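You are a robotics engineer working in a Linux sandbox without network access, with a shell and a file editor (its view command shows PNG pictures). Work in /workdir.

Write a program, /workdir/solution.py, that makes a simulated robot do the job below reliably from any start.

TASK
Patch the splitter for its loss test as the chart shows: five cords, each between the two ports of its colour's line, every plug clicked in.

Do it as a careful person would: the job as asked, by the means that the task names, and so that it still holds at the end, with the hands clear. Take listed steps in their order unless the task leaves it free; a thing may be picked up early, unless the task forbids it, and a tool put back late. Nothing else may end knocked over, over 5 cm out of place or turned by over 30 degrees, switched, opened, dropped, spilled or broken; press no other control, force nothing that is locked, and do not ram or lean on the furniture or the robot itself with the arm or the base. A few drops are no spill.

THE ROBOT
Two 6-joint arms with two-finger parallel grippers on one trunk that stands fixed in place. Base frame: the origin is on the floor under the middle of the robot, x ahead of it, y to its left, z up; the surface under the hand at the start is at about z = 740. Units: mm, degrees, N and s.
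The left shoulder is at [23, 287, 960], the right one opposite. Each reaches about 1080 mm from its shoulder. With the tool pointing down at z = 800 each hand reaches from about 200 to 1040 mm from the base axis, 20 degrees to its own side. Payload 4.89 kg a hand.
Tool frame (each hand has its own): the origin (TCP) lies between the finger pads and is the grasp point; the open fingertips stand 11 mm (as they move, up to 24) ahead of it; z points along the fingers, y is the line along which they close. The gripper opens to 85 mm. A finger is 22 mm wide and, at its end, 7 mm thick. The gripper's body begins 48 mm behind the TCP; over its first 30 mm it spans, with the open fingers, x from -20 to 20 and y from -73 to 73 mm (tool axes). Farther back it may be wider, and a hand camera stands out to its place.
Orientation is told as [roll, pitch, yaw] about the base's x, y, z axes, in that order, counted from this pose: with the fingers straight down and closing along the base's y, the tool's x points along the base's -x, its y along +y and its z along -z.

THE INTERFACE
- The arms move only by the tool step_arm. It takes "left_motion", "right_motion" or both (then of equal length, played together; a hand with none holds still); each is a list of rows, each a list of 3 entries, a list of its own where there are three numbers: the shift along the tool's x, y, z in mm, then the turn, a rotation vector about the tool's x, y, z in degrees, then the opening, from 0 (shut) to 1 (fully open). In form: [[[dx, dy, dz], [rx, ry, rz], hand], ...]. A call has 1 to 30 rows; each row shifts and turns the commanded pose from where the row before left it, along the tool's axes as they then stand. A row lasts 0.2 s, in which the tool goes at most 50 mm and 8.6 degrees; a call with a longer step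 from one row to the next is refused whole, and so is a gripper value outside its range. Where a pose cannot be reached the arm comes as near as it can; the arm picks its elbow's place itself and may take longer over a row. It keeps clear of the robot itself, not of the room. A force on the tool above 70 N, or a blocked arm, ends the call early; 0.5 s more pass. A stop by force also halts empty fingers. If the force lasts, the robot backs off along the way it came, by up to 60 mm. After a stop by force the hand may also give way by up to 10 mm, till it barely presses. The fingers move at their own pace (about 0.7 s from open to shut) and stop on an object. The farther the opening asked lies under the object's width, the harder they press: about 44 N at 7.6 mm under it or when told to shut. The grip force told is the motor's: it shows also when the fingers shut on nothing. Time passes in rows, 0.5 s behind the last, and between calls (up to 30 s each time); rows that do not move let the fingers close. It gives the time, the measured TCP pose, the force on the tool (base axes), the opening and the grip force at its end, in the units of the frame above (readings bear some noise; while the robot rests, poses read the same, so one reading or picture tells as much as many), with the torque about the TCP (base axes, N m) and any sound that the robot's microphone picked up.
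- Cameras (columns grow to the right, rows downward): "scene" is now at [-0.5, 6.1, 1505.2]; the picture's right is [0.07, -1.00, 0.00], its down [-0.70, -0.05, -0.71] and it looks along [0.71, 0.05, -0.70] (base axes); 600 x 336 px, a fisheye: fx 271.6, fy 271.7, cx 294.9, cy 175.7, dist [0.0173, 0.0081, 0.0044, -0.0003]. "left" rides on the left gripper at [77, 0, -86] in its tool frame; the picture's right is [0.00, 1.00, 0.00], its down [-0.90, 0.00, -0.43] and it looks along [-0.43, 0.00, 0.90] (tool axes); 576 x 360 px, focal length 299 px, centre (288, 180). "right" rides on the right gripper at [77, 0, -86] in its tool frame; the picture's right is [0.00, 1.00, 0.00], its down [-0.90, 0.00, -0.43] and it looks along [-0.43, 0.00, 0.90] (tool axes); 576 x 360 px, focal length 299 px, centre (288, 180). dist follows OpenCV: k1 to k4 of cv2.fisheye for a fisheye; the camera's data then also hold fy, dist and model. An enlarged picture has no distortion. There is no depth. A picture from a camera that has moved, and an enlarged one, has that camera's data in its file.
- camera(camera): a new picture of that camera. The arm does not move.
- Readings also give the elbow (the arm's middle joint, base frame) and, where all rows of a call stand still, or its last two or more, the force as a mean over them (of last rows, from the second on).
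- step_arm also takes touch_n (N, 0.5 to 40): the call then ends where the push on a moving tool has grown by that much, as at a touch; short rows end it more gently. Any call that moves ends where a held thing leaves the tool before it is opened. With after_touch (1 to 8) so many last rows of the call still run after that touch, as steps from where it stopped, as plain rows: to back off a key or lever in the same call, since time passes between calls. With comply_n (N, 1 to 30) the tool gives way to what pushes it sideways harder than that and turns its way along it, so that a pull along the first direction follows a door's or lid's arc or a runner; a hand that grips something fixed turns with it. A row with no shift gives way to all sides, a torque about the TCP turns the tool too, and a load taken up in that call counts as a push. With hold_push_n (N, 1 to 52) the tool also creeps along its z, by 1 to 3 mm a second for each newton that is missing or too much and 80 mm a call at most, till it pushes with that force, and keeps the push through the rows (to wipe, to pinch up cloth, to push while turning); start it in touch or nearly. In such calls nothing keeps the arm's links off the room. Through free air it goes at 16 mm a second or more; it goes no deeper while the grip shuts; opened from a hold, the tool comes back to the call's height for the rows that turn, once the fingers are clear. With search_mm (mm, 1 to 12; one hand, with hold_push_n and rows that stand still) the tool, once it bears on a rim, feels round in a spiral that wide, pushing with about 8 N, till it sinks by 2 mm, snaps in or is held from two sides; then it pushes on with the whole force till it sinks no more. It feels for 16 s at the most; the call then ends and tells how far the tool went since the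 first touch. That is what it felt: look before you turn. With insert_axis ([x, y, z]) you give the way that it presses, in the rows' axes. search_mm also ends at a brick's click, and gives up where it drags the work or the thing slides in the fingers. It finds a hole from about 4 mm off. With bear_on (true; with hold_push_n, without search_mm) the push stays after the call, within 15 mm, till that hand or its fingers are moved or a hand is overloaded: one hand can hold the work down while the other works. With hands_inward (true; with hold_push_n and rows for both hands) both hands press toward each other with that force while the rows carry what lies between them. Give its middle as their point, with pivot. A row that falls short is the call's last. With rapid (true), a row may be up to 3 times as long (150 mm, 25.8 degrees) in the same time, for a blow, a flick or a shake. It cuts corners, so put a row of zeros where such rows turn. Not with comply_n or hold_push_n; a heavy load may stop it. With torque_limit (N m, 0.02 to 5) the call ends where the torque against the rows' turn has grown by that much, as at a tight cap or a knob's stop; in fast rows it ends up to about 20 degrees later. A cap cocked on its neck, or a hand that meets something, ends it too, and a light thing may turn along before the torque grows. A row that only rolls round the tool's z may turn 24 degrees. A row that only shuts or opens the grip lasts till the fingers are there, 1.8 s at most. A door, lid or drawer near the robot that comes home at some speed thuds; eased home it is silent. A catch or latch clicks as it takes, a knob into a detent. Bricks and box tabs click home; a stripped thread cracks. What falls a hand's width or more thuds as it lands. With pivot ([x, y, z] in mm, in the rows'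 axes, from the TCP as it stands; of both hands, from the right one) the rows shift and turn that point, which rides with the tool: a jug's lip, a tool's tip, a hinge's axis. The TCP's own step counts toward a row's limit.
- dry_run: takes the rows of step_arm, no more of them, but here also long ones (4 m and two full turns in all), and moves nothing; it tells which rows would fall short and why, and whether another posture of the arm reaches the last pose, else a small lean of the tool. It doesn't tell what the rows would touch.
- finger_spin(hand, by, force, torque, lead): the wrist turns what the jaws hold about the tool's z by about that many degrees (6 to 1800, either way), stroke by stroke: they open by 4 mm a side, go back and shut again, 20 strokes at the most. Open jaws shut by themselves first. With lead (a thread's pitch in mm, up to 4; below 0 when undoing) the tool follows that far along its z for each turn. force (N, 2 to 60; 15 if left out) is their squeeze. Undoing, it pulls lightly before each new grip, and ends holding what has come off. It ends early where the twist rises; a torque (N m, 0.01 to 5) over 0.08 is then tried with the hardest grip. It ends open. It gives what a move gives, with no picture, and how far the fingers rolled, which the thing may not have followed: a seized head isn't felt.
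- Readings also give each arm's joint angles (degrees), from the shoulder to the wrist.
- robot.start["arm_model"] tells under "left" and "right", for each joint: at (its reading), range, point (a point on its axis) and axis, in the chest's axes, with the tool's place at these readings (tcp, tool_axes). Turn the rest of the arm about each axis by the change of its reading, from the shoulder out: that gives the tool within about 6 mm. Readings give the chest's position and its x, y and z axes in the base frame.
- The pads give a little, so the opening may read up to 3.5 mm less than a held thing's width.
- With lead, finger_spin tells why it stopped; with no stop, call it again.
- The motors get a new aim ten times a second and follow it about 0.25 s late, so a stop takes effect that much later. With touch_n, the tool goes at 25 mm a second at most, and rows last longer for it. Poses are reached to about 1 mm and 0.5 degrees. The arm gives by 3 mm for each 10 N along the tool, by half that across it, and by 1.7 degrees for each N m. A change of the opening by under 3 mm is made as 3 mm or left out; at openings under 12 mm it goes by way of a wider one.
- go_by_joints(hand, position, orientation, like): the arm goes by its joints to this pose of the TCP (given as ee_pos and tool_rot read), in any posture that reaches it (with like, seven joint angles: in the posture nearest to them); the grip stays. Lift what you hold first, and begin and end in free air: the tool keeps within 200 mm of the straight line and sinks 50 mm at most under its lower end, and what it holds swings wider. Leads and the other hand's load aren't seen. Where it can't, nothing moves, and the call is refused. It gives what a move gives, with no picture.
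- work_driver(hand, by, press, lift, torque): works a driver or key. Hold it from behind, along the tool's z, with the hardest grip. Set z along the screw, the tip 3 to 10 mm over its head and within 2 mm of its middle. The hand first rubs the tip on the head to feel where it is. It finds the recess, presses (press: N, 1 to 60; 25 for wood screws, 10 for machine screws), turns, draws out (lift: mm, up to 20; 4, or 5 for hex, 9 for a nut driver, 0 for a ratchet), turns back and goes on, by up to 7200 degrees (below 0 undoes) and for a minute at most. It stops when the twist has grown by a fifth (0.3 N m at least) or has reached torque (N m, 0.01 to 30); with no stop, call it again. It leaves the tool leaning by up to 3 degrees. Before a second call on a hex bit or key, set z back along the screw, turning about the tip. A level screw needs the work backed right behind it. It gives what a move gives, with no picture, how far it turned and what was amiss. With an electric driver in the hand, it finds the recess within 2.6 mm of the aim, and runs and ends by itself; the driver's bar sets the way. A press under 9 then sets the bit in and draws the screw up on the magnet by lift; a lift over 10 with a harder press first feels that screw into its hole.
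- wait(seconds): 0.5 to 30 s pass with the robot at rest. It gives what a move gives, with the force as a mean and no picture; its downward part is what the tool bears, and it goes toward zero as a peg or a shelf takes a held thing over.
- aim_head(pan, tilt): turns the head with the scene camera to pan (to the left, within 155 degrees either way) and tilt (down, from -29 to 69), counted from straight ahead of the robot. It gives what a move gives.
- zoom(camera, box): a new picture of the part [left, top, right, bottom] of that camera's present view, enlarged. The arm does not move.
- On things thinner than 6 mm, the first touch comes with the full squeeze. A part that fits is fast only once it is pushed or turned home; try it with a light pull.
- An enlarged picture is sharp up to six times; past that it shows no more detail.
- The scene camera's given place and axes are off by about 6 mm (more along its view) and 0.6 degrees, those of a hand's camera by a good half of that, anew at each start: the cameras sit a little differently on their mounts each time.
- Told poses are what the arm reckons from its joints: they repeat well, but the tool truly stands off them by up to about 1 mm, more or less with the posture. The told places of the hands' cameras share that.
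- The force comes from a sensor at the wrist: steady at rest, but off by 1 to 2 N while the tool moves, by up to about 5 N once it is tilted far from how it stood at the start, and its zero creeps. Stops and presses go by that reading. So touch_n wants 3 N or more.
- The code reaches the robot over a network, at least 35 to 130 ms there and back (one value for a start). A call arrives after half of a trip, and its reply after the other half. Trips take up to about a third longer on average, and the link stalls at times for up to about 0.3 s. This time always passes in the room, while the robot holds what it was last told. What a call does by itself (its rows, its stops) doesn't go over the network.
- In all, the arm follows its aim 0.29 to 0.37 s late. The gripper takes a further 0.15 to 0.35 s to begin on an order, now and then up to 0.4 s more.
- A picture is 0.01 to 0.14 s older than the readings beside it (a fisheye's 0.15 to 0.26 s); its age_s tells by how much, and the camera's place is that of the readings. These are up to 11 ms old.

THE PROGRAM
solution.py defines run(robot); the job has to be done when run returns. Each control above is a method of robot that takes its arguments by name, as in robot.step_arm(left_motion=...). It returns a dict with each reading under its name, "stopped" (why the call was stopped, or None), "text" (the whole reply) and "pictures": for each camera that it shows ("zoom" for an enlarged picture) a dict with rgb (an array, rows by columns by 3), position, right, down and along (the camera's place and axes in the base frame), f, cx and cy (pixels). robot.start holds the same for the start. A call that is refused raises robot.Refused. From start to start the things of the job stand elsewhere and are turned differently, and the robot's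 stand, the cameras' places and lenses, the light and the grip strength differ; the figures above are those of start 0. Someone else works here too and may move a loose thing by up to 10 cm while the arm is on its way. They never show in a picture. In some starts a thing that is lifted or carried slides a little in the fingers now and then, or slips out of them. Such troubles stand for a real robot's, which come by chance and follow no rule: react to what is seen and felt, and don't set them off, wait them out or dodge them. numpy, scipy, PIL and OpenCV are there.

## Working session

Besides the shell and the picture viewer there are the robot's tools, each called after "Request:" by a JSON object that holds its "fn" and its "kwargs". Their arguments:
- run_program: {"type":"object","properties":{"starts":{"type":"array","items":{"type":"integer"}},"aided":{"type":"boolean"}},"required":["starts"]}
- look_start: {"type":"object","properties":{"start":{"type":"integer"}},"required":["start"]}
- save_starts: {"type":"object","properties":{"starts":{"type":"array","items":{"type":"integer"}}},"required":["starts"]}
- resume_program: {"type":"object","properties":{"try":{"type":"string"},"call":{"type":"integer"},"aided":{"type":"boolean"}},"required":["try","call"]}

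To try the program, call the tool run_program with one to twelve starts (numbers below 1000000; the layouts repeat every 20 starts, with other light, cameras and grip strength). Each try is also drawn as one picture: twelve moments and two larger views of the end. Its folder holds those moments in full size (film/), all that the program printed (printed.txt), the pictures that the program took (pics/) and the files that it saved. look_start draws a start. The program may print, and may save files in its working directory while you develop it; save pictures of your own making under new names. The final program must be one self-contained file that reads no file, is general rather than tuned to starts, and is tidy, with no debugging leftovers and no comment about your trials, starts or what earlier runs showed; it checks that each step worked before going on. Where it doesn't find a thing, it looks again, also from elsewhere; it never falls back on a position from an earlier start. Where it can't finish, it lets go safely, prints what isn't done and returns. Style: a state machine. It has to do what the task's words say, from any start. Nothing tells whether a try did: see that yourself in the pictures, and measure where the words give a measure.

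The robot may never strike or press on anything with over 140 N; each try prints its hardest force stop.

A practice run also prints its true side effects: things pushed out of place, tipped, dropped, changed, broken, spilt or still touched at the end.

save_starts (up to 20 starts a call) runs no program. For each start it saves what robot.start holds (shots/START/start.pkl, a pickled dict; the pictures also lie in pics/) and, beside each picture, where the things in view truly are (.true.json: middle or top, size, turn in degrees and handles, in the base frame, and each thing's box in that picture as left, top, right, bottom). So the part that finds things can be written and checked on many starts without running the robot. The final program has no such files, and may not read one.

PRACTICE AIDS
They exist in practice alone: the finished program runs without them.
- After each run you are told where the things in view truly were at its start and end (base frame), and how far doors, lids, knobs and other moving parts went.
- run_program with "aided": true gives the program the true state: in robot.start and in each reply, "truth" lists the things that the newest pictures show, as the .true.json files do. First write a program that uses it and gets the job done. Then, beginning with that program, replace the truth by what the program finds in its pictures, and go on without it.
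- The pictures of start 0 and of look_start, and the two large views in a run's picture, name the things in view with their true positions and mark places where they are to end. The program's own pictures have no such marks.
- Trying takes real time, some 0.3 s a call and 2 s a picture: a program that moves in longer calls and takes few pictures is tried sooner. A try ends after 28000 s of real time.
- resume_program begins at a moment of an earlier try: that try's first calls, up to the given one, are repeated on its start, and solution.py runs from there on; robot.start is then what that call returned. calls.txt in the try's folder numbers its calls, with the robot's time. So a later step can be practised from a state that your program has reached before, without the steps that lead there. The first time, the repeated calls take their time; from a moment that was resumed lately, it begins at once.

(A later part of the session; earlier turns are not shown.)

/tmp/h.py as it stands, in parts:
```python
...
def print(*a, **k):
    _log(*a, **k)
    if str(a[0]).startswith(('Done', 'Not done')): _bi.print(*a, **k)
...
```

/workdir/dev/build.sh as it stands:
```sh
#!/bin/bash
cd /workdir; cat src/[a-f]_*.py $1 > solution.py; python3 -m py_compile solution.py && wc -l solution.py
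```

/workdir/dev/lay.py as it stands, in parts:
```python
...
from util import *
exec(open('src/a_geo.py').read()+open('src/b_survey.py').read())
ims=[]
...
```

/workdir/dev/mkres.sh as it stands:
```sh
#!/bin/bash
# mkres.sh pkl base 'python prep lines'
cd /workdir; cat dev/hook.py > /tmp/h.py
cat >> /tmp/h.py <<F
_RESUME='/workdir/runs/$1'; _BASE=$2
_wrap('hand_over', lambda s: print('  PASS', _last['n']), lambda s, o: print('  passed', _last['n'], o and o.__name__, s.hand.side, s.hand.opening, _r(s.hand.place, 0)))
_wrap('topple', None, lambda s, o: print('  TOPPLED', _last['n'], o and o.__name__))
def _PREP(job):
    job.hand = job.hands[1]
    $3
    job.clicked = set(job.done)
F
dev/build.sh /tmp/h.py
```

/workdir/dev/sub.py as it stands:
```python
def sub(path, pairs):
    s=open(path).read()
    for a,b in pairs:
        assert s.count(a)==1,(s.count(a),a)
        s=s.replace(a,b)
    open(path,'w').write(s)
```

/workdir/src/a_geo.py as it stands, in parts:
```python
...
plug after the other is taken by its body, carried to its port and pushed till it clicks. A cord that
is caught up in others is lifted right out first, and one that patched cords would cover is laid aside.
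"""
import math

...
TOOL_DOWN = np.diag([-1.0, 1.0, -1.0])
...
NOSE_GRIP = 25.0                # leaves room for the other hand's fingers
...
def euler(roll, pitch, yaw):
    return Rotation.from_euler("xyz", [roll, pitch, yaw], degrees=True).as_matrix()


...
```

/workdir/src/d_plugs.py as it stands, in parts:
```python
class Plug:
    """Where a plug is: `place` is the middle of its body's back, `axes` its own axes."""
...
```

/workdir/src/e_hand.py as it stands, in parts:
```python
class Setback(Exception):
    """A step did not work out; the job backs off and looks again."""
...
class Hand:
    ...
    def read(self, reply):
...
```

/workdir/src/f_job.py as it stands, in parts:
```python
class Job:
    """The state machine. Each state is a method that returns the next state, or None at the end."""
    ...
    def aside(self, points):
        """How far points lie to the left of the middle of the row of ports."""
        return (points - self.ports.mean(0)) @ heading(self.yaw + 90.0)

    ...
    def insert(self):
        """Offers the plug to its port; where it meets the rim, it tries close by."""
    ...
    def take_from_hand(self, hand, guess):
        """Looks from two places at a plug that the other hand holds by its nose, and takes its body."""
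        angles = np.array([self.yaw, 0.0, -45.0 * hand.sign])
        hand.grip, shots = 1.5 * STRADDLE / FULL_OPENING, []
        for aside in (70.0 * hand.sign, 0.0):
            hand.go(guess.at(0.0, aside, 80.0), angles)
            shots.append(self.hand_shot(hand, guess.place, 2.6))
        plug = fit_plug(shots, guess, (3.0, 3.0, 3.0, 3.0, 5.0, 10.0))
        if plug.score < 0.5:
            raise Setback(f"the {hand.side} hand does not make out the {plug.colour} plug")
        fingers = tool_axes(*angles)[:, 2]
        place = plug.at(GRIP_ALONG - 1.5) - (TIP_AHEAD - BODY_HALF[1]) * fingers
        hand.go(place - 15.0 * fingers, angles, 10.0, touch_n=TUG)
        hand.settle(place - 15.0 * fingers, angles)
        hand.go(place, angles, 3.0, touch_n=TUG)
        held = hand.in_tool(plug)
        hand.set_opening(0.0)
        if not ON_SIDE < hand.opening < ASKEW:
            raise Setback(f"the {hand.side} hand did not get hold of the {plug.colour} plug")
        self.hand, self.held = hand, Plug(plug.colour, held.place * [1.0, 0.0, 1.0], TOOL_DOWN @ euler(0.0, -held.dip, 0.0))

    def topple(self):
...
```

View /tmp/o.png

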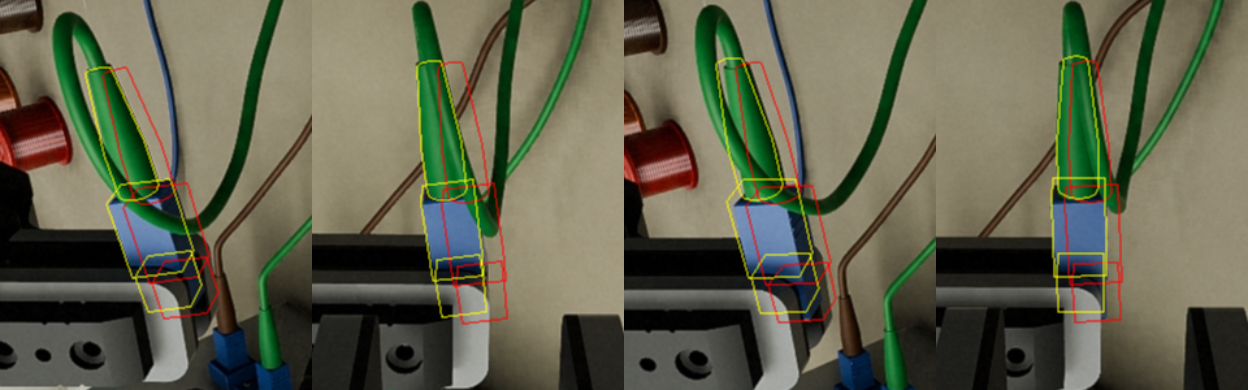

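```bash
cd /workdir && cat > /tmp/e.py <<'F'
import sys; sys.path.insert(0,'dev')
from sub import sub
sub('src/f_job.py',[
('''        if plug.score < 0.5:
            raise Setback(f"the {hand.side} hand does not make out''','''        if plug.score < 0.3:                # the other hand's fingers hide its nose
            raise Setback(f"the {hand.side} hand does not make out'''),
('''        self.hand, self.held = hand, Plug(plug.colour, held.place * [1.0, 0.0, 1.0], TOOL_DOWN @ euler(0.0, -held.dip, 0.0))
''','''        self.hand = hand                    # its fingers have centred the plug and turned it square
        self.held = Plug(plug.colour, held.place * [1.0, 0.0, 1.0], euler(0.0, held.dip, 0.0) @ TOOL_DOWN)
'''),
])
F
python3 /tmp/e.py; cat > /tmp/t.py <<'F'
exec(''.join(open(f'/workdir/src/{n}').read() for n in ('a_geo.py','d_plugs.py')))
h=Plug('x',[0,0,0],TOOL_DOWN.T@euler(0,7,0)); print(h.dip, np.allclose(euler(0,h.dip,0)@TOOL_DOWN,h.axes), np.allclose(euler(0,-h.dip,0)@TOOL_DOWN,h.axes))
F
python3 /tmp/t.py; for x in "022_start53 783" "030_start134 372" "021_start67 489"; do set -- $x; echo == $1; grep -A14 -- "--- call $2 " runs/$1/log.txt | cut -c1-150; done
```

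```text
-7.0 False True
== 022_start53
--- call 783 t 1829.8
>>> yellow LASER left carry a 180 r 325 min 0.98
  fit [566.1, -170.0, 743.4] y -105 dip 0 s 0.94 T [566.0, -170.0, 745.0] y-105 t87 [739.0, 751.0] way -15.0 -15.0
  cord 797 -54.0 [583.8, -117.0, 743.4] -116
  grasp 805 tips 3.9 op 1.2 move_aside
  laid 811 [533.0, -188.0, 770.0]
--- call 811 t 1882.1
>>> yellow LASER left carry a 221 r 393 min 1.0
  fit [525.7, -239.9, 746.3] y -90 dip 0 s 0.9 T [525.0, -241.0, 746.0] y91 t90 [740.0, 751.0] way 0.5 0.5
  grasp 828 tips 1.2 op 8.0 move_aside
  laid 834 [489.0, -136.0, 770.0]
--- call 834 t 1931.7
>>> yellow LASER left carry a 256 r 292 min 1.0
  fit [487.5, -138.6, 748.1] y -122 dip 9 s 0.86 T [487.0, -139.0, 749.0] y152 t79 [739.0, 758.0] way 0.5 0.5
  grasp 850 tips 1.0 op 8.0 move_aside
== 030_start134
--- call 372 t 865.3
>>> orange 2 left carry a 242 r 212 min 0.97
  fit [598.8, 39.1, 744.0] y 88 dip 0 s 0.69 T [600.0, 37.0, 745.0] y178 t89 [740.0, 750.0] way 9.5 0.5
  grasp 388 tips 3.0 op 8.5 move_aside
  laid 394 [602.0, 94.0, 773.0]
--- call 394 t 907.1
>>> orange 2 left carry a 235 r 148 min 0.99
  fit [608.6, 101.5, 744.0] y 123 dip 0 s 0.94 T [610.0, 100.0, 744.0] y123 t90 [740.0, 748.0] way 0.5 0.5
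  held 413 True [-0.3, -0.0, 22.3] p 1.3 T [3.2, -1.0, 21.6] t90
  grasp 413 tips 1.0 op 9.5 carry
  held 416 True [-0.2, 0.0, 21.5] p -0.8 T [0.5, -0.5, 21.4] t90
  press 429 True 1.7/-0 1.6/5 2.0/8 3.6/12 4.2/16 4.7/19 8.2/14* 9.1/17 9.1/25 9.2/2 off [0.0, -0.2] F [-4.0, -2.0, -2.0]
The orange plug has clicked into 2.
--- call 431 t 972.0
>>> yellow IN left lay_out a 116 r 159 min 0.99
== 021_start67
--- call 489 t 1003.0
>>> blue 1 right carry a 238 r 223 min 0.99
  fit [455.1, -68.6, 744.1] y 119 dip 0 s 0.9 T [456.0, -71.0, 745.0] y99 t90 [740.0, 749.0] way 0.5 0.5
  grasp 506 tips 0.7 op 8.0 move_aside
  laid 512 [501.0, -52.0, 772.0]
--- call 512 t 1045.2
>>> blue 1 right carry a 188 r 194 min 0.99
  fit [506.9, -41.2, 744.1] y 100 dip 0 s 0.97 T [507.0, -44.0, 744.0] y100 t90 [740.0, 748.0] way 0.5 0.5
  held 528 True [0.1, 0.3, 21.7] p 0.7 T [3.3, 0.7, 21.6] t90
  grasp 528 tips 0.8 op 9.2 carry
  held 531 True [1.4, 0.9, 21.2] p 0.6 T [3.0, -0.4, 21.1] t90
  press 543 True 0.6/-1 0.8/2 2.2/5 3.1/7 4.2/11 5.7/12 8.1/12* 9.3/14 9.4/19 9.3/4 off [0.0, 0.2] F [-4.0, -1.0, 1.0]
The blue plug is in 1.
--- call 545 t 1102.8
>>> yellow IN left lay_out a 90 r 125 min 0.99
```

```bash
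cd /workdir && sed -i 's/euler(0.0, held.dip, 0.0) @ TOOL_DOWN)/TOOL_DOWN @ euler(0.0, -held.dip, 0.0))/' src/f_job.py && dev/mkres.sh 030_start134/state_0372.pkl 372 "job.on_side=['orange','orange']; _wrap('release', None, lambda s, o: setattr(s, 'idle_rounds', 99))" && awk 'length>120' src/*.py
```

```text
1820 solution.py
```

Request:
{"fn": "resume_program", "kwargs": {"try": "030_start134", "call": 372, "aided": true}}

```text
start 134: the program ran to its end; ended at 975 s after 60 calls; force stops 0; side effects: none; picture: runs/038_start134/film.png
truly, at the start (base frame, mm): yellow test cord middle [657.0, 78.0, 742.0]; yellow cord plug middle [730.0, 173.0, 744.0], turned -53.0 degrees; yellow cord plug middle [763.0, 131.0, 744.0], turned -52.0 degrees; blue test cord middle [614.0, -30.0, 742.0]; blue cord plug middle [733.0, -24.0, 744.0], turned -100.0 degrees; blue cord plug middle [724.0, -75.0, 744.0], turned -100.0 degrees; orange test cord middle [635.0, 266.0, 742.0]; orange cord plug middle [743.0, 307.0, 744.0], turned -82.0 degrees; orange cord plug middle [751.0, 256.0, 744.0], turned -82.0 degrees; green test cord middle [581.0, -143.0, 742.0]; green cord plug middle [692.0, -110.0, 744.0], turned -86.0 degrees; green cord plug middle [696.0, -161.0, 744.0], turned -86.0 degrees; brown test cord middle [652.0, 64.0, 744.0]; brown cord plug middle [767.0, 92.0, 744.0], turned -90.0 degrees; brown cord plug middle [764.0, 39.0, 744.0], turned -89.0 degrees; teal sample bobbin middle [680.0, -525.0, 758.0], turned 180.0 degrees
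truly, at the end (base frame, mm): yellow test cord middle [669.0, 33.0, 742.0]; yellow cord plug middle [726.0, 91.0, 747.0], turned 169.0 degrees; yellow cord plug middle [769.0, 117.0, 744.0], turned 115.0 degrees; blue test cord middle [702.0, -308.0, 743.0]; blue cord plug middle [614.0, -149.0, 744.0], turned 15.0 degrees; blue cord plug middle [876.0, -359.0, 747.0], turned -99.0 degrees; orange test cord middle [739.0, -70.0, 765.0]; orange cord plug middle [832.0, 42.0, 788.0], turned 90.0 degrees; orange cord plug middle [832.0, -164.0, 788.0], turned -90.0 degrees; green test cord middle [736.0, -97.0, 762.0]; green cord plug middle [832.0, 10.0, 788.0], turned -90.0 degrees; brown test cord middle [735.0, -128.0, 762.0]; brown cord plug middle [832.0, -22.0, 788.0], turned -90.0 degrees; brown cord plug middle [832.0, -228.0, 788.0], turned -90.0 degrees; teal sample bobbin middle [680.0, -525.0, 758.0], turned 180.0 degrees; white sample bobbin middle [680.0, -605.0, 758.0], turned 180.0 degrees
Not done: yellow plug into LASER, yellow plug into IN, blue plug into 1, blue plug into A
```

```bash
cd /workdir && cut -c1-260 runs/038_start134/log.txt; python3 /tmp/ho.py 038_start134; dev/mkres.sh 022_start53/state_0834.pkl 834 "job.on_side=['yellow','yellow']"
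```

```text
--- call 372 t None
>>> orange 2 left carry a 244 r 213 min 0.98
  fit [599.0, 39.2, 744.0] y 88 dip 0 s 0.71 T [600.0, 37.0, 745.0] y178 t89 [740.0, 750.0] way 25.0 25.0
  grasp 390 tips 1.6 op 8.2 hand_over
  PASS 390
  held 406 True [-1.1, 0.5, 20.7] p -0.3 T [1.5, 0.9, 20.8] t90
  passed 406 carry right 9.5 [717.0, -62.0, 880.0]
  held 409 True [-1.2, 0.6, 20.7] p -0.2 T [1.7, 1.2, 20.7] t90
  press 424 True 1.2/-1 1.2/6 1.9/9 3.2/13 3.8/17 4.6/21 8.3/14* 8.9/19 8.9/25 8.9/1 off [0.2, 0.5] F [-1.0, 4.0, 1.0]
The orange plug has clicked into 2.
--- call 426 t 960.3
Not done: yellow plug into LASER, yellow plug into IN, blue plug into 1, blue plug into A
038_start134 396 score 0.84 shift [1.8 0.5 0.7] turn [ 0.  1. -1.] T (array([1.2, 0.7, 0.4]), 89, 89.0)
1820 solution.py
```

Request:
{"fn": "resume_program", "kwargs": {"try": "022_start53", "call": 834, "aided": true}}

```text
refused: try: one of 031_start152, 031_start159, 031_start158, 031_start154, 032_start158, 032_start154, 033_start154, 034_start158, 035_start154, 036_start154, 037_start154, 038_start134
```

```bash
cd /workdir && cut -c1-260 runs/039_start53/log.txt; python3 /tmp/ho.py 038_start134 039_start53
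```

```text
038_start134 396 score 0.84 shift [1.8 0.5 0.7] turn [ 0.  1. -1.] T (array([1.2, 0.7, 0.4]), 89, 89.0)
cut: runs/039_start53/log.txt: No such file or directory
Traceback (most recent call last):
  File "/tmp/ho.py", line 5, in <module>
    for f in pickle.load(open(f'/workdir/runs/{run}/fits.pkl','rb')):
                         ~~~~^^^^^^^^^^^^^^^^^^^^^^^^^^^^^^^^^^^^^^
FileNotFoundError: [Errno 2] No such file or directory: '/workdir/runs/039_start53/fits.pkl'
```

```bash
cd /workdir && grep -E "^---|>>>" runs/036_start154/log.txt | tail -14 | cut -c1-100
```

```text
--- call 656 t 1513.7
>>> orange 2 left carry a 235 r 146 min 0.98
--- call 692 t 1579.3
>>> yellow IN left lay_out a 108 r 153 min 0.98
--- call 745 t 1709.3
>>> blue A right lay_out a -32 r 616 min 0.91
--- call 814 t 1865.0
>>> blue 1 left carry a 234 r 193 min 0.9
--- call 850 t 1926.6
>>> yellow IN left lay_out a 70 r 79 min 0.92
--- call 887 t 2022.8
>>> yellow LASER left carry a 238 r -34 min 1.0
--- call 922 t 2085.2
--- call 957 t 2146.0
```

```bash
cd /workdir && sed -n '/--- call 692/,/--- call 814/p' runs/036_start154/log.txt | cut -c1-250; cat > /tmp/prep.py <<'F'
job.on_side=['yellow','yellow']
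    _g = Job.grasp
    def grasp(s):
        o = _g(s)
        return s.hand_over if s.grip_at == NOSE_GRIP and o == s.move_aside and s.hand.opening < 10.2 else o
    Job.grasp = grasp
F
dev/mkres.sh 036_start154/state_0887.pkl 887 "$(cat /tmp/prep.py)"
```

```text
--- call 692 t 1579.3
>>> yellow IN left lay_out a 108 r 153 min 0.98
  fit [734.8, 96.3, 744.8] y 72 dip -7 s 0.92 T [734.0, 95.0, 746.0] y-107 t96 [739.0, 753.0] way 30.5 0.5
  held 712 True [-0.3, 0.3, 24.3] p 8.1 T [3.1, 1.7, 21.3] t96
  grasp 712 tips 3.1 op 9.2 lay_out
  lane 712 r -111 -> 129
  held 719 True [-0.2, 0.3, 24.3] p 8.1 T [5.4, 1.9, 22.4] t96
  press 737 False 2.3/0 2.2/7 2.2/13 2.2/19 2.7/23 3.5/27 4.0/30 5.6/31 7.3/30 9.4/32 10.6/32 12.1/32 11.8/7 off [0.3, -7.3] F [-8.0, -1.0, -9.0]
 out yel 12.6;Setback: the yellow plug does not go into port IN
   ! 742 stopped in row 5 (left hand): the force on the tool changed by as much as was asked; the commanded pose now lies on the row's line, as far along as th
  laid 745 [772.0, 168.0, 783.0]
--- call 745 t 1709.3
 out yel -2.9; out yel -0.7; out blu -2.0; out ora -0.7; out gre -0.6; out bro -0.2; out blu -1.8; out ora 0.5; out gre -0.1; out bro 0.0;--- call 760 t 1742.5
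>>> blue A right lay_out a -32 r 616 min 0.91
  fit [878.1, -361.9, 745.8] y -9 dip 9 s 0.96 T [877.0, -362.0, 747.0] y-9 t83 [739.0, 754.0] way 0.5 0.5
  held 773 True [0.1, -0.1, 19.7] p -12.4 T [1.4, -0.9, 18.0] t83
  grasp 773 tips 1.1 op 9.5 lay_out
  lane 773 r 162 -> 382
  held 780 True [-1.3, -0.3, 22.4] p -7.3 T [2.6, -1.1, 19.6] t83
  press 790 False 1.4/1 1.5/7 1.5/15 1.4/20 1.5/4 off [0.5, 0.5] F [-5.0, -0.0, 0.0]
  press 798 False 1.4/1 1.4/7 1.5/14 1.4/20 1.4/1 off [-0.1, 2.2] F [-1.0, 0.0, 0.0]
  press 812 True 1.6/0 2.5/3 3.6/5 4.5/9 5.4/12 5.9/14 9.3/14* 10.9/14 10.9/3 off [-0.1, -1.6] F [-3.0, -1.0, 1.0]
The blue plug has clicked into A.
--- call 814 t 1865.0
1825 solution.py
```

Request:
{"fn": "resume_program", "kwargs": {"try": "036_start154", "call": 887, "aided": true}}

```text
start 154: the program ran to its end; ended at 3174 s after 536 calls; force stops 0; side effects: none; picture: runs/039_start154/film.png
truly, at the start (base frame, mm): yellow test cord middle [657.0, 78.0, 742.0]; yellow cord plug middle [730.0, 173.0, 744.0], turned -53.0 degrees; yellow cord plug middle [763.0, 131.0, 744.0], turned -52.0 degrees; blue test cord middle [614.0, -30.0, 742.0]; blue cord plug middle [733.0, -24.0, 744.0], turned -100.0 degrees; blue cord plug middle [724.0, -75.0, 744.0], turned -100.0 degrees; orange test cord middle [635.0, 266.0, 742.0]; orange cord plug middle [743.0, 307.0, 744.0], turned -82.0 degrees; orange cord plug middle [751.0, 256.0, 744.0], turned -82.0 degrees; green test cord middle [581.0, -143.0, 742.0]; green cord plug middle [692.0, -110.0, 744.0], turned -86.0 degrees; green cord plug middle [696.0, -161.0, 744.0], turned -86.0 degrees; brown test cord middle [652.0, 64.0, 744.0]; brown cord plug middle [767.0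, 92.0, 744.0], turned -90.0 degrees; brown cord plug middle [764.0, 39.0, 744.0], turned -89.0 degrees
truly, at the end (base frame, mm): yellow test cord middle [726.0, 171.0, 763.0]; yellow cord plug middle [832.0, 122.0, 788.0], turned 90.0 degrees; yellow cord plug middle [832.0, 250.0, 788.0], turned 90.0 degrees; blue test cord middle [736.0, -26.0, 775.0]; blue cord plug middle [832.0, -132.0, 788.0], turned -90.0 degrees; orange test cord middle [737.0, -58.0, 759.0]; orange cord plug middle [832.0, 42.0, 788.0], turned -90.0 degrees; orange cord plug middle [832.0, -164.0, 788.0], turned -90.0 degrees; green test cord middle [768.0, -77.0, 768.0]; green cord plug middle [832.0, -196.0, 788.0], turned -90.0 degrees; brown test cord middle [736.0, -127.0, 759.0]; brown cord plug middle [832.0, -228.0, 788.0], turned -90.0 degrees; teal sample bobbin middle [680.0, -525.0, 758.0], turned 180.0 degrees; white sample bobbin middle [680.0, -605.0, 758.0], turned 180.0 degrees; brown sample bobbin middle [765.0, -525.0, 758.0], turned 180.0 degrees; folded blue t-shirt middle [606.0, 759.0, 788.0], turned -90.0 degrees
Done: all five cords are patched.
```

```bash
cd /workdir && cut -c1-260 runs/039_start154/log.txt; python3 /tmp/ho.py 039_start154
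```

```text
--- call 887 t None
>>> yellow LASER right carry a 107 r 152 min 1.0
  fit [735.7, 99.5, 742.7] y 75 dip -7 s 0.91 T [735.0, 96.0, 746.0] y-104 t96 [740.0, 753.0] way 28.0 25.0
  grasp 904 tips 3.8 op 9.2 move_aside
  PASS 904
  passed 919 None right 9.2 [718.0, 185.0, 879.0]
Setback: the left hand did not get hold of the yellow plug
  laid 925 [648.0, 224.0, 766.0]
--- call 925 t 2046.8
>>> yellow LASER left carry a 79 r 125 min 1.0
  fit [764.1, 124.5, 744.7] y -15 dip -6 s 0.94 T [762.0, 126.0, 744.0] y165 t93 [739.0, 750.0] way 0.5 0.5
  held 944 True [0.9, 0.4, 21.8] p 6.3 T [3.5, 1.5, 22.2] t93
  grasp 944 tips 1.0 op 9.2 carry
  held 947 True [1.1, 0.3, 20.7] p 3.1 T [3.3, 2.0, 22.5] t94
  press 958 True -0.9/-0 0.2/3 1.6/6 2.8/9 3.7/12 5.8/11 8.2/10* 8.6/16 8.5/1 off [0.3, 0.8] F [-2.0, 0.0, 2.0]
The yellow plug has clicked into LASER.
--- call 960 t 2108.4
 out yel 1.2; out yel -3.0; out blu 1.2; out ora -2.0; out gre -2.0; out bro 0.6; out blu -2.4; out ora -2.4; out gre -0.6; out bro -0.2;--- call 975 t 2136.6
>>> green 3 right carry a 134 r 359 min 0.86
  fit [707.8, -109.2, 745.8] y -34 dip 9 s 0.89 T [706.0, -109.0, 749.0] y-174 t81 [739.0, 758.0] way 0.5 0.5
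  grasp 987 tips 4.0 op 8.5 move_aside
  laid 993 [639.0, 36.0, 773.0]
--- call 993 t 2170.8
>>> green 3 left carry a 189 r 225 min 0.89
  fit [653.4, 24.8, 746.4] y 93 dip 5 s 0.85 T [653.0, 24.0, 746.0] y-24 t85 [739.0, 754.0] way 9.5 0.5
  grasp 1009 tips 0.8 op 8.2 move_aside
  laid 1015 [651.0, 83.0, 772.0]
--- call 1015 t 2218.8
>>> green 3 left carry a 165 r 207 min 0.88
  fit [676.2, 41.7, 747.2] y 112 dip 7 s 0.89 T [677.0, 41.0, 748.0] y89 t83 [739.0, 757.0] way 25.0 25.0
  grasp 1031 tips 0.9 op 8.2 hand_over
  PASS 1031
  held 1048 True [-2.1, -0.5, 20.3] p -1.5 T [0.1, -0.6, 18.8] t89
  passed 1048 carry right 9.5 [717.0, -92.0, 880.0]
  held 1051 True [-2.1, -0.4, 20.3] p -1.5 T [0.2, -1.2, 18.3] t89
  press 1065 True -0.0/-0 1.4/2 2.4/3 3.6/6 5.3/8 6.8/9 8.5/9* 9.0/13 9.1/3 off [-0.3, 0.0] F [-4.0, 1.0, 1.0]
The green plug has clicked into 3.
--- call 1067 t 2318.6
>>> yellow IN left carry a 177 r 28 min 0.88
  fit [659.4, 217.8, 753.8] y 100 dip 25 s 0.91 T [659.0, 218.0, 754.0] y-77 t66 [739.0, 768.0] way 0.5 0.5
  held 1083 True [-0.3, 0.5, 11.9] p -25.2 T [0.8, 0.4, 12.3] t66
  grasp 1083 tips 1.0 op 9.2 move_aside
  laid 1089 [604.0, 336.0, 766.0]
--- call 1089 t 2364.7
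>>> yellow IN left carry a 236 r -88 min 0.98
  fit [606.2, 335.3, 745.6] y 137 dip 3 s 0.95 T [607.0, 336.0, 745.0] y-43 t86 [739.0, 751.0] way 0.5 0.5
  held 1106 True [0.1, 0.4, 20.3] p -3.1 T [0.6, -0.5, 21.3] t86
  grasp 1106 tips 1.0 op 9.2 carry
  held 1109 True [0.2, 0.5, 20.3] p -3.1 T [2.5, 1.1, 21.3] t87
  press 1120 True 1.3/0 1.4/4 1.7/9 3.0/11 3.9/16 6.8/13* 8.7/14 8.7/19 8.7/2 off [0.1, 0.6] F [-2.0, -2.0, 1.0]
The yellow plug has clicked into IN.
--- call 1122 t 2432.1
>>> orange B left lay_out a 91 r -8 min 0.96
  fit [752.8, 255.2, 744.6] y 8 dip 0 s 0.94 T [751.0, 256.0, 744.0] y8 t90 [740.0, 748.0] way 0.5 0.5
  grasp 1139 tips 0.9 op 9.2 lay_aside
  lane 1139 r -55 -> 325
  laid 1149 [601.0, -73.0, 770.0]
--- call 1149 t 2518.1
>>> orange B right lay_out a 246 r 324 min 0.88
  fit [598.2, -73.1, 745.0] y -85 dip 7 s 0.77 T [598.0, -73.0, 747.0] y-87 t82 [739.0, 755.0] way -27.0 -27.0
  grasp 1167 tips 3.9 op 5.4 lay_aside
  lane 1167 r 500 -> 700
  laid 1176 [877.0, -450.0, 769.0]
--- call 1176 t 2618.2
>>> orange B right lay_out a -69 r 711 min 0.78
  fit [906.0, -453.3, 747.1] y -3 dip 12 s 0.94 T [905.0, -454.0, 748.0] y-3 t78 [739.0, 758.0] way 0.5 0.5
  held 1192 True [-0.2, -0.1, 17.1] p -16.7 T [1.0, -0.9, 16.8] t78
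  grasp 1192 tips 0.9 op 9.5 lay_out
  lane 1192 r 234 -> 414
  held 1199 True [-0.6, -0.2, 18.9] p -16.3 T [0.5, -1.2, 17.6] t75
  press 1213 True 1.7/-1 1.8/6 2.8/9 4.1/14 5.5/15 6.8/15* 8.7/16 8.8/22 8.7/3 off [0.2, 0.0] F [-4.0, -1.0, 1.0]
The orange plug has clicked into B.
--- call 1215 t 2732.7
>>> orange 2 right carry a 243 r 264 min 0.94
  fit [601.4, -13.0, 743.3] y 86 dip 2 s 0.7 T [600.0, -15.0, 745.0] y89 t86 [739.0, 751.0] way -24.0 -24.0
  grasp 1230 tips 3.6 op 6.1 move_aside
  laid 1236 [666.0, 52.0, 770.0]
--- call 1236 t 2777.0
>>> orange 2 left carry a 192 r 175 min 0.97
  fit [651.5, 73.5, 745.9] y 121 dip 4 s 0.95 T [652.0, 74.0, 745.0] y121 t86 [739.0, 751.0] way 0.5 0.5
  held 1254 True [0.6, 0.3, 19.9] p -4.4 T [1.3, -0.4, 21.2] t86
  grasp 1254 tips 1.0 op 9.2 carry
  held 1257 True [0.6, 0.5, 19.9] p -4.4 T [3.3, 1.5, 21.5] t85
  press 1271 True -0.4/-0 0.3/4 1.2/6 2.3/10 2.8/13 3.6/17 6.6/15 8.4/14* 8.6/18 8.6/3 off [0.2, 0.5] F [-3.0, 0.0, 1.0]
The orange plug has clicked into 2.
--- call 1273 t 2842.5
>>> blue A right lay_out a 233 r 189 min 0.97
  fit [610.8, 61.8, 742.4] y 87 dip 0 s 0.98 T [611.0, 59.0, 744.0] y88 t90 [740.0, 748.0] way 0.5 0.5
  held 1289 True [0.7, -0.2, 21.6] p -0.0 T [3.6, -0.3, 20.3] t90
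  grasp 1289 tips 1.2 op 9.2 lay_out
  lane 1289 r 142 -> 382
  held 1296 True [0.6, -0.3, 21.6] p -0.1 T [1.9, -0.7, 20.3] t90
  press 1309 True 2.2/-1 2.3/6 2.9/8 4.2/12 5.8/11 8.1/11* 9.1/14 9.1/21 9.1/2 off [0.1, -0.1] F [-3.0, 1.0, 0.0]
The blue plug has clicked into A.
--- call 1311 t 2944.2
>>> blue 1 left carry a 258 r 167 min 1.0
  fit [583.5, 80.9, 744.6] y 170 dip 0 s 0.93 T [585.0, 82.0, 745.0] y166 t90 [740.0, 749.0] way 0.5 0.5
  grasp 1327 tips 0.7 op 8.5 move_aside
  laid 1333 [602.0, 120.0, 772.0]
--- call 1333 t 2989.4
>>> blue 1 left carry a 243 r 127 min 1.0
  fit [597.0, 119.8, 746.2] y 173 dip 4 s 0.97 T [599.0, 121.0, 746.0] y159 t87 [739.0, 753.0] way 0.5 0.5
  grasp 1348 tips 1.0 op 8.2 move_aside
  laid 1354 [603.0, 36.0, 771.0]
--- call 1354 t 3039.2
>>> blue 1 right carry a 263 r 213 min 1.0
  fit [577.6, 37.5, 742.4] y 176 dip 0 s 0.91 T [580.0, 37.0, 745.0] y175 t90 [740.0, 749.0] way 25.0 25.0
  grasp 1369 tips 1.1 op 8.2 hand_over
  PASS 1369
  held 1387 True [-3.2, 0.3, 21.2] p 0.4 T [0.6, 1.8, 19.9] t91
  passed 1387 carry left 9.2 [718.0, -29.0, 880.0]
  held 1390 True [-3.2, 0.3, 21.2] p 0.4 T [0.4, 1.9, 20.1] t91
  press 1403 True 3.9/-2 3.8/2 4.0/8 5.0/12 7.1/13 8.9/13* 10.1/14 10.2/21 10.3/2 off [0.2, -1.2] F [-2.0, -1.0, 0.0]
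The blue plug has clicked into 1.
--- call 1405 t 3141.5
 out yel -0.2; out yel -0.4; out blu -0.5; out ora -0.4; out gre -0.6; out bro 0.3; out blu -0.1; out ora 1.0; out gre -0.4; out bro -0.1;Done: all five cords are patched.
039_start154 910 score 0.84 shift [ 0.2 -4.7 -1.1] turn [ 1.  0. -2.] T (array([ 0.4, -3.7, -0.1]), 96, 90.0)
039_start154 1037 score 0.87 shift [-1.3  1.5 -3.3] turn [-1.  2.  1.] T (array([-1. ,  1.4, -1.3]), 85, -99.0)
039_start154 1376 score 0.86 shift [ 0.2 -3.9 -1.5] turn [ 4.  0. -0.] T (array([-0. , -3. , -0.5]), 91, 89.0)
```

```bash
cd /workdir && cat > /tmp/e.py <<'F'
import sys; sys.path.insert(0,'dev')
from sub import sub
sub('src/a_geo.py',[
('''is caught up in others is lifted right out first, and one that patched cords would cover is laid aside.
''','''is caught up in others is lifted right out first, and one that patched cords would cover is laid aside.
A plug that keeps turning on its side is passed from hand to hand, which sets it right.
'''),
])
F
python3 /tmp/e.py; diff dev/src_v2/f_job.py src/f_job.py; dev/build.sh; awk 'length>120' solution.py; python3 -m pyflakes solution.py 2>&1 | head; cp solution.py dev/final_v3.py; rm -rf dev/src_v3; cp -r src dev/src_v3; md5sum solution.py
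```

```text
26a27
>         self.on_side = []               # colours of the plugs found on their side since the last one went in
92a94,100
>     def other(self, hand):
>         return self.hands[hand is self.hands[0]]
> 
>     def must_pass(self, colour):
>         """Whether a plug keeps turning on its side, so that only a second hand can take it the right way."""
>         return self.on_side.count(colour) > 1
> 
374c382,383
<         that are in its way; one of these that cannot be patched yet itself is laid aside.
---
>         that are in its way; one of these that cannot be patched yet itself is laid aside. A hand whose
>         wrist would have to go the long way round, and so wind a loop into the cord, is second choice.
393,394c402,405
<                     suits = hand.sign < 0.0 if errand == self.lay_aside else self.serves(hand, port)
<                     options.append((cost + 1.5 * (not suits) - 1e-4 * hand.spare_reach(plug.place),
---
>                     server = self.other(hand) if self.must_pass(plug.colour) else hand
>                     suits = hand.sign < 0.0 if errand == self.lay_aside else self.serves(server, port)
>                     winds = errand == self.carry and hand.nearest_yaw(plug.place, plug.yaw + 15.0) < self.yaw - 45.0
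>                     options.append((cost + 1.5 * (not suits) + 1.0 * winds - 1e-4 * hand.spare_reach(plug.place),
416,419c427
<         if not near:
<             self.phantoms.append(rough)
<             raise Setback(f"the {rough.colour} plug is not where it was seen")
<         guess = min(near, key=lambda plug: norm(plug.place - rough.place) - 30.0 * plug.score)
---
>         guess = min(near, key=lambda plug: norm(plug.place - rough.place) - 30.0 * plug.score, default=rough)
423,425c431,441
<         plug = self.plug = fit_plug([aslant, in_line], guess, (5.0, 5.0, 5.0, 10.0, 15.0, 10.0))
<         if plug.score < 0.5:
<             raise Setback(f"the two views of the {plug.colour} plug disagree")
---
>         for dip, least in ((0.0, 0.5 if near else 0.7), (40.0, 0.7), (80.0, 0.7)):
>             plug = self.plug = fit_plug([aslant, in_line], guess.on_nose(dip), (5.0, 5.0, 5.0, 10.0, 15.0, 10.0))
>             if plug.score >= least:
>                 break
>         else:
>             if not near:
>                 self.phantoms.append(rough)
>             raise Setback(f"the {plug.colour} plug is not where it was seen")
>         self.obstacles = [plug_corners(other) for other in seen if other is not guess and other.score > 0.6]
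>         if plug.dip > 50.0:
>             return self.topple
431,432c447,449
<         self.obstacles = [plug_corners(other) for other in seen if other is not guess and other.score > 0.6]
<         ways = self.ways_to_take(plug, [aslant, in_line])
---
>         to_pass = (self.must_pass(plug.colour) and self.errand != self.lay_aside
>                    and self.serves(self.other(hand), self.port))
>         ways = self.ways_to_take(plug, [aslant, in_line], NOSE_GRIP if to_pass else GRIP_ALONG)
469c486
<     def ways_to_take(self, plug, shots):
---
>     def ways_to_take(self, plug, shots, grip):
481c498
<         forward, backward = GRIP_ALONG + np.arange(0.0, 46.0, 3.0), np.arange(-15.0, -31.0, -3.0)
---
>         forward, backward = np.arange(grip, 46.0, 3.0), np.arange(-15.0, -31.0, -3.0)
484c501
<         ways = ([(at, GRIP_ALONG) for at in swept if is_bare(at)][:1] + [(at, at) for at in boot if is_bare(at)][:1]
---
>         ways = ([(at, grip) for at in swept if is_bare(at)][:1] + [(at, at) for at in boot if is_bare(at)][:1]
505c522
<         if hand.opening > 10.2 and hand.tips < hand.bench + 3.0:        # a cord beside the plug is caught
---
>         if hand.opening > ASKEW and hand.tips < hand.bench + 3.0:       # a cord beside the plug is caught
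518,520c535,542
<         if (self.grip_at == GRIP_ALONG and ON_SIDE < hand.opening < 10.2 and self.serves(hand, self.port)
<                 and self.see_held() and self.can_insert()):
<             return self.errand
---
>         if self.grip_at >= GRIP_ALONG and ON_SIDE - 1.5 < hand.opening <= ON_SIDE:
>             self.on_side.append(plug.colour)
>             if self.grip_at == NOSE_GRIP:
>                 return self.hand_over
>         elif self.grip_at >= GRIP_ALONG and ON_SIDE < hand.opening < ASKEW:
>             self.on_side.clear()
>             if self.grip_at == GRIP_ALONG and self.serves(hand, self.port) and self.see_held() and self.can_insert():
>                 return self.errand
651c673
<         self.tried, self.phantoms, self.idle_rounds, self.in_doubt = [], [], 0, False
---
>         self.tried, self.phantoms, self.on_side, self.idle_rounds, self.in_doubt = [], [], [], 0, False
663c685
<         hands = [hand] if self.serves(hand, self.port) else self.hands
---
>         hands = [hand] if self.serves(hand, self.port) and not self.on_side else self.hands
667a690,691
>             if abs(yaw - hand.angles[0]) > 200.0:       # the long way round would wind a loop into the cord
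>                 yaw = hand.angles[0]
671a696,745
> 
>     def hand_over(self):
>         """Passes a plug that keeps to its side to the other hand, whose fingers come at right angles."""
>         giver, taker = self.hand, self.other(self.hand)
>         meeting = self.spot(130.0, self.aside(self.ports[[self.port, self.partner(self.port)]]).mean(), MEETING_HEIGHT)
>         self.carry_to(meeting, self.yaw)
>         try:
>             giver.go(meeting, (self.yaw, 0.0, -45.0 * giver.sign), 15.0, touch_n=2.0 * TUG)
>             plug = giver.in_room(self.held)
>             self.take_from_hand(taker, Plug(plug.colour, plug.place, plug.axes @ turn([-90.0 * taker.sign, 0.0, 0.0])))
>         finally:
>             empty = self.other(self.hand)
>             empty.set_opening(1.5 * STRADDLE)
>             empty.shift(-70.0 * empty.axes[:, 2], 10.0)
>             self.park(empty)
>             self.hand.go(meeting, (self.yaw, 0.0, 0.0), 15.0, touch_n=2.0 * TUG)
>         return self.errand if self.see_held() and self.can_insert() else self.move_aside
> 
>     def take_from_hand(self, hand, guess):
>         """Looks from two places at a plug that the other hand holds by its nose, and takes its body."""
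>         angles = np.array([self.yaw, 0.0, -45.0 * hand.sign])
>         hand.grip, shots = 1.5 * STRADDLE / FULL_OPENING, []
>         for aside in (70.0 * hand.sign, 0.0):
>             hand.go(guess.at(0.0, aside, 80.0), angles)
>             shots.append(self.hand_shot(hand, guess.place, 2.6))
>         plug = fit_plug(shots, guess, (3.0, 3.0, 3.0, 3.0, 5.0, 10.0))
>         if plug.score < 0.3:                # the other hand's fingers hide its nose
>             raise Setback(f"the {hand.side} hand does not make out the {plug.colour} plug")
>         fingers = tool_axes(*angles)[:, 2]
>         place = plug.at(GRIP_ALONG - 1.5) - (TIP_AHEAD - BODY_HALF[1]) * fingers
>         hand.go(place - 15.0 * fingers, angles, 10.0, touch_n=TUG)
>         hand.settle(place - 15.0 * fingers, angles)
>         hand.go(place, angles, 3.0, touch_n=TUG)
>         held = hand.in_tool(plug)
>         hand.set_opening(0.0)
>         if not ON_SIDE < hand.opening < ASKEW:
>             raise Setback(f"the {hand.side} hand did not get hold of the {plug.colour} plug")
>         self.hand = hand                    # its fingers have centred the plug and turned it square
>         self.held = Plug(plug.colour, held.place * [1.0, 0.0, 1.0], TOOL_DOWN @ euler(0.0, -held.dip, 0.0))
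> 
>     def topple(self):
>         """Sweeps the nose out from under a plug that its cord holds upright."""
>         hand, across = self.hand, heading(self.yaw + 90.0)
>         nose = self.above(self.plug.at(BODY_LENGTH), TIP_AHEAD + 5.0)
>         for way in (across, -across):
>             if all(self.has_room(nose + step * way, self.yaw) for step in (-40.0, 25.0)):
>                 hand.go(self.above(nose - 40.0 * way, BOX_HEIGHT + 30.0), (self.yaw, 0.0, 0.0))
>                 hand.follow([(nose - 40.0 * way, None), (nose + 25.0 * way, None)], 10.0, touch_n=TUG)
>                 return self.look
>         raise Setback(f"the {self.plug.colour} plug stands on its nose, with no room beside it")
1709 solution.py
python3.13: No module named pyflakes
047a50a5b51261a8f36b0e18b0d7039e  solution.py
```

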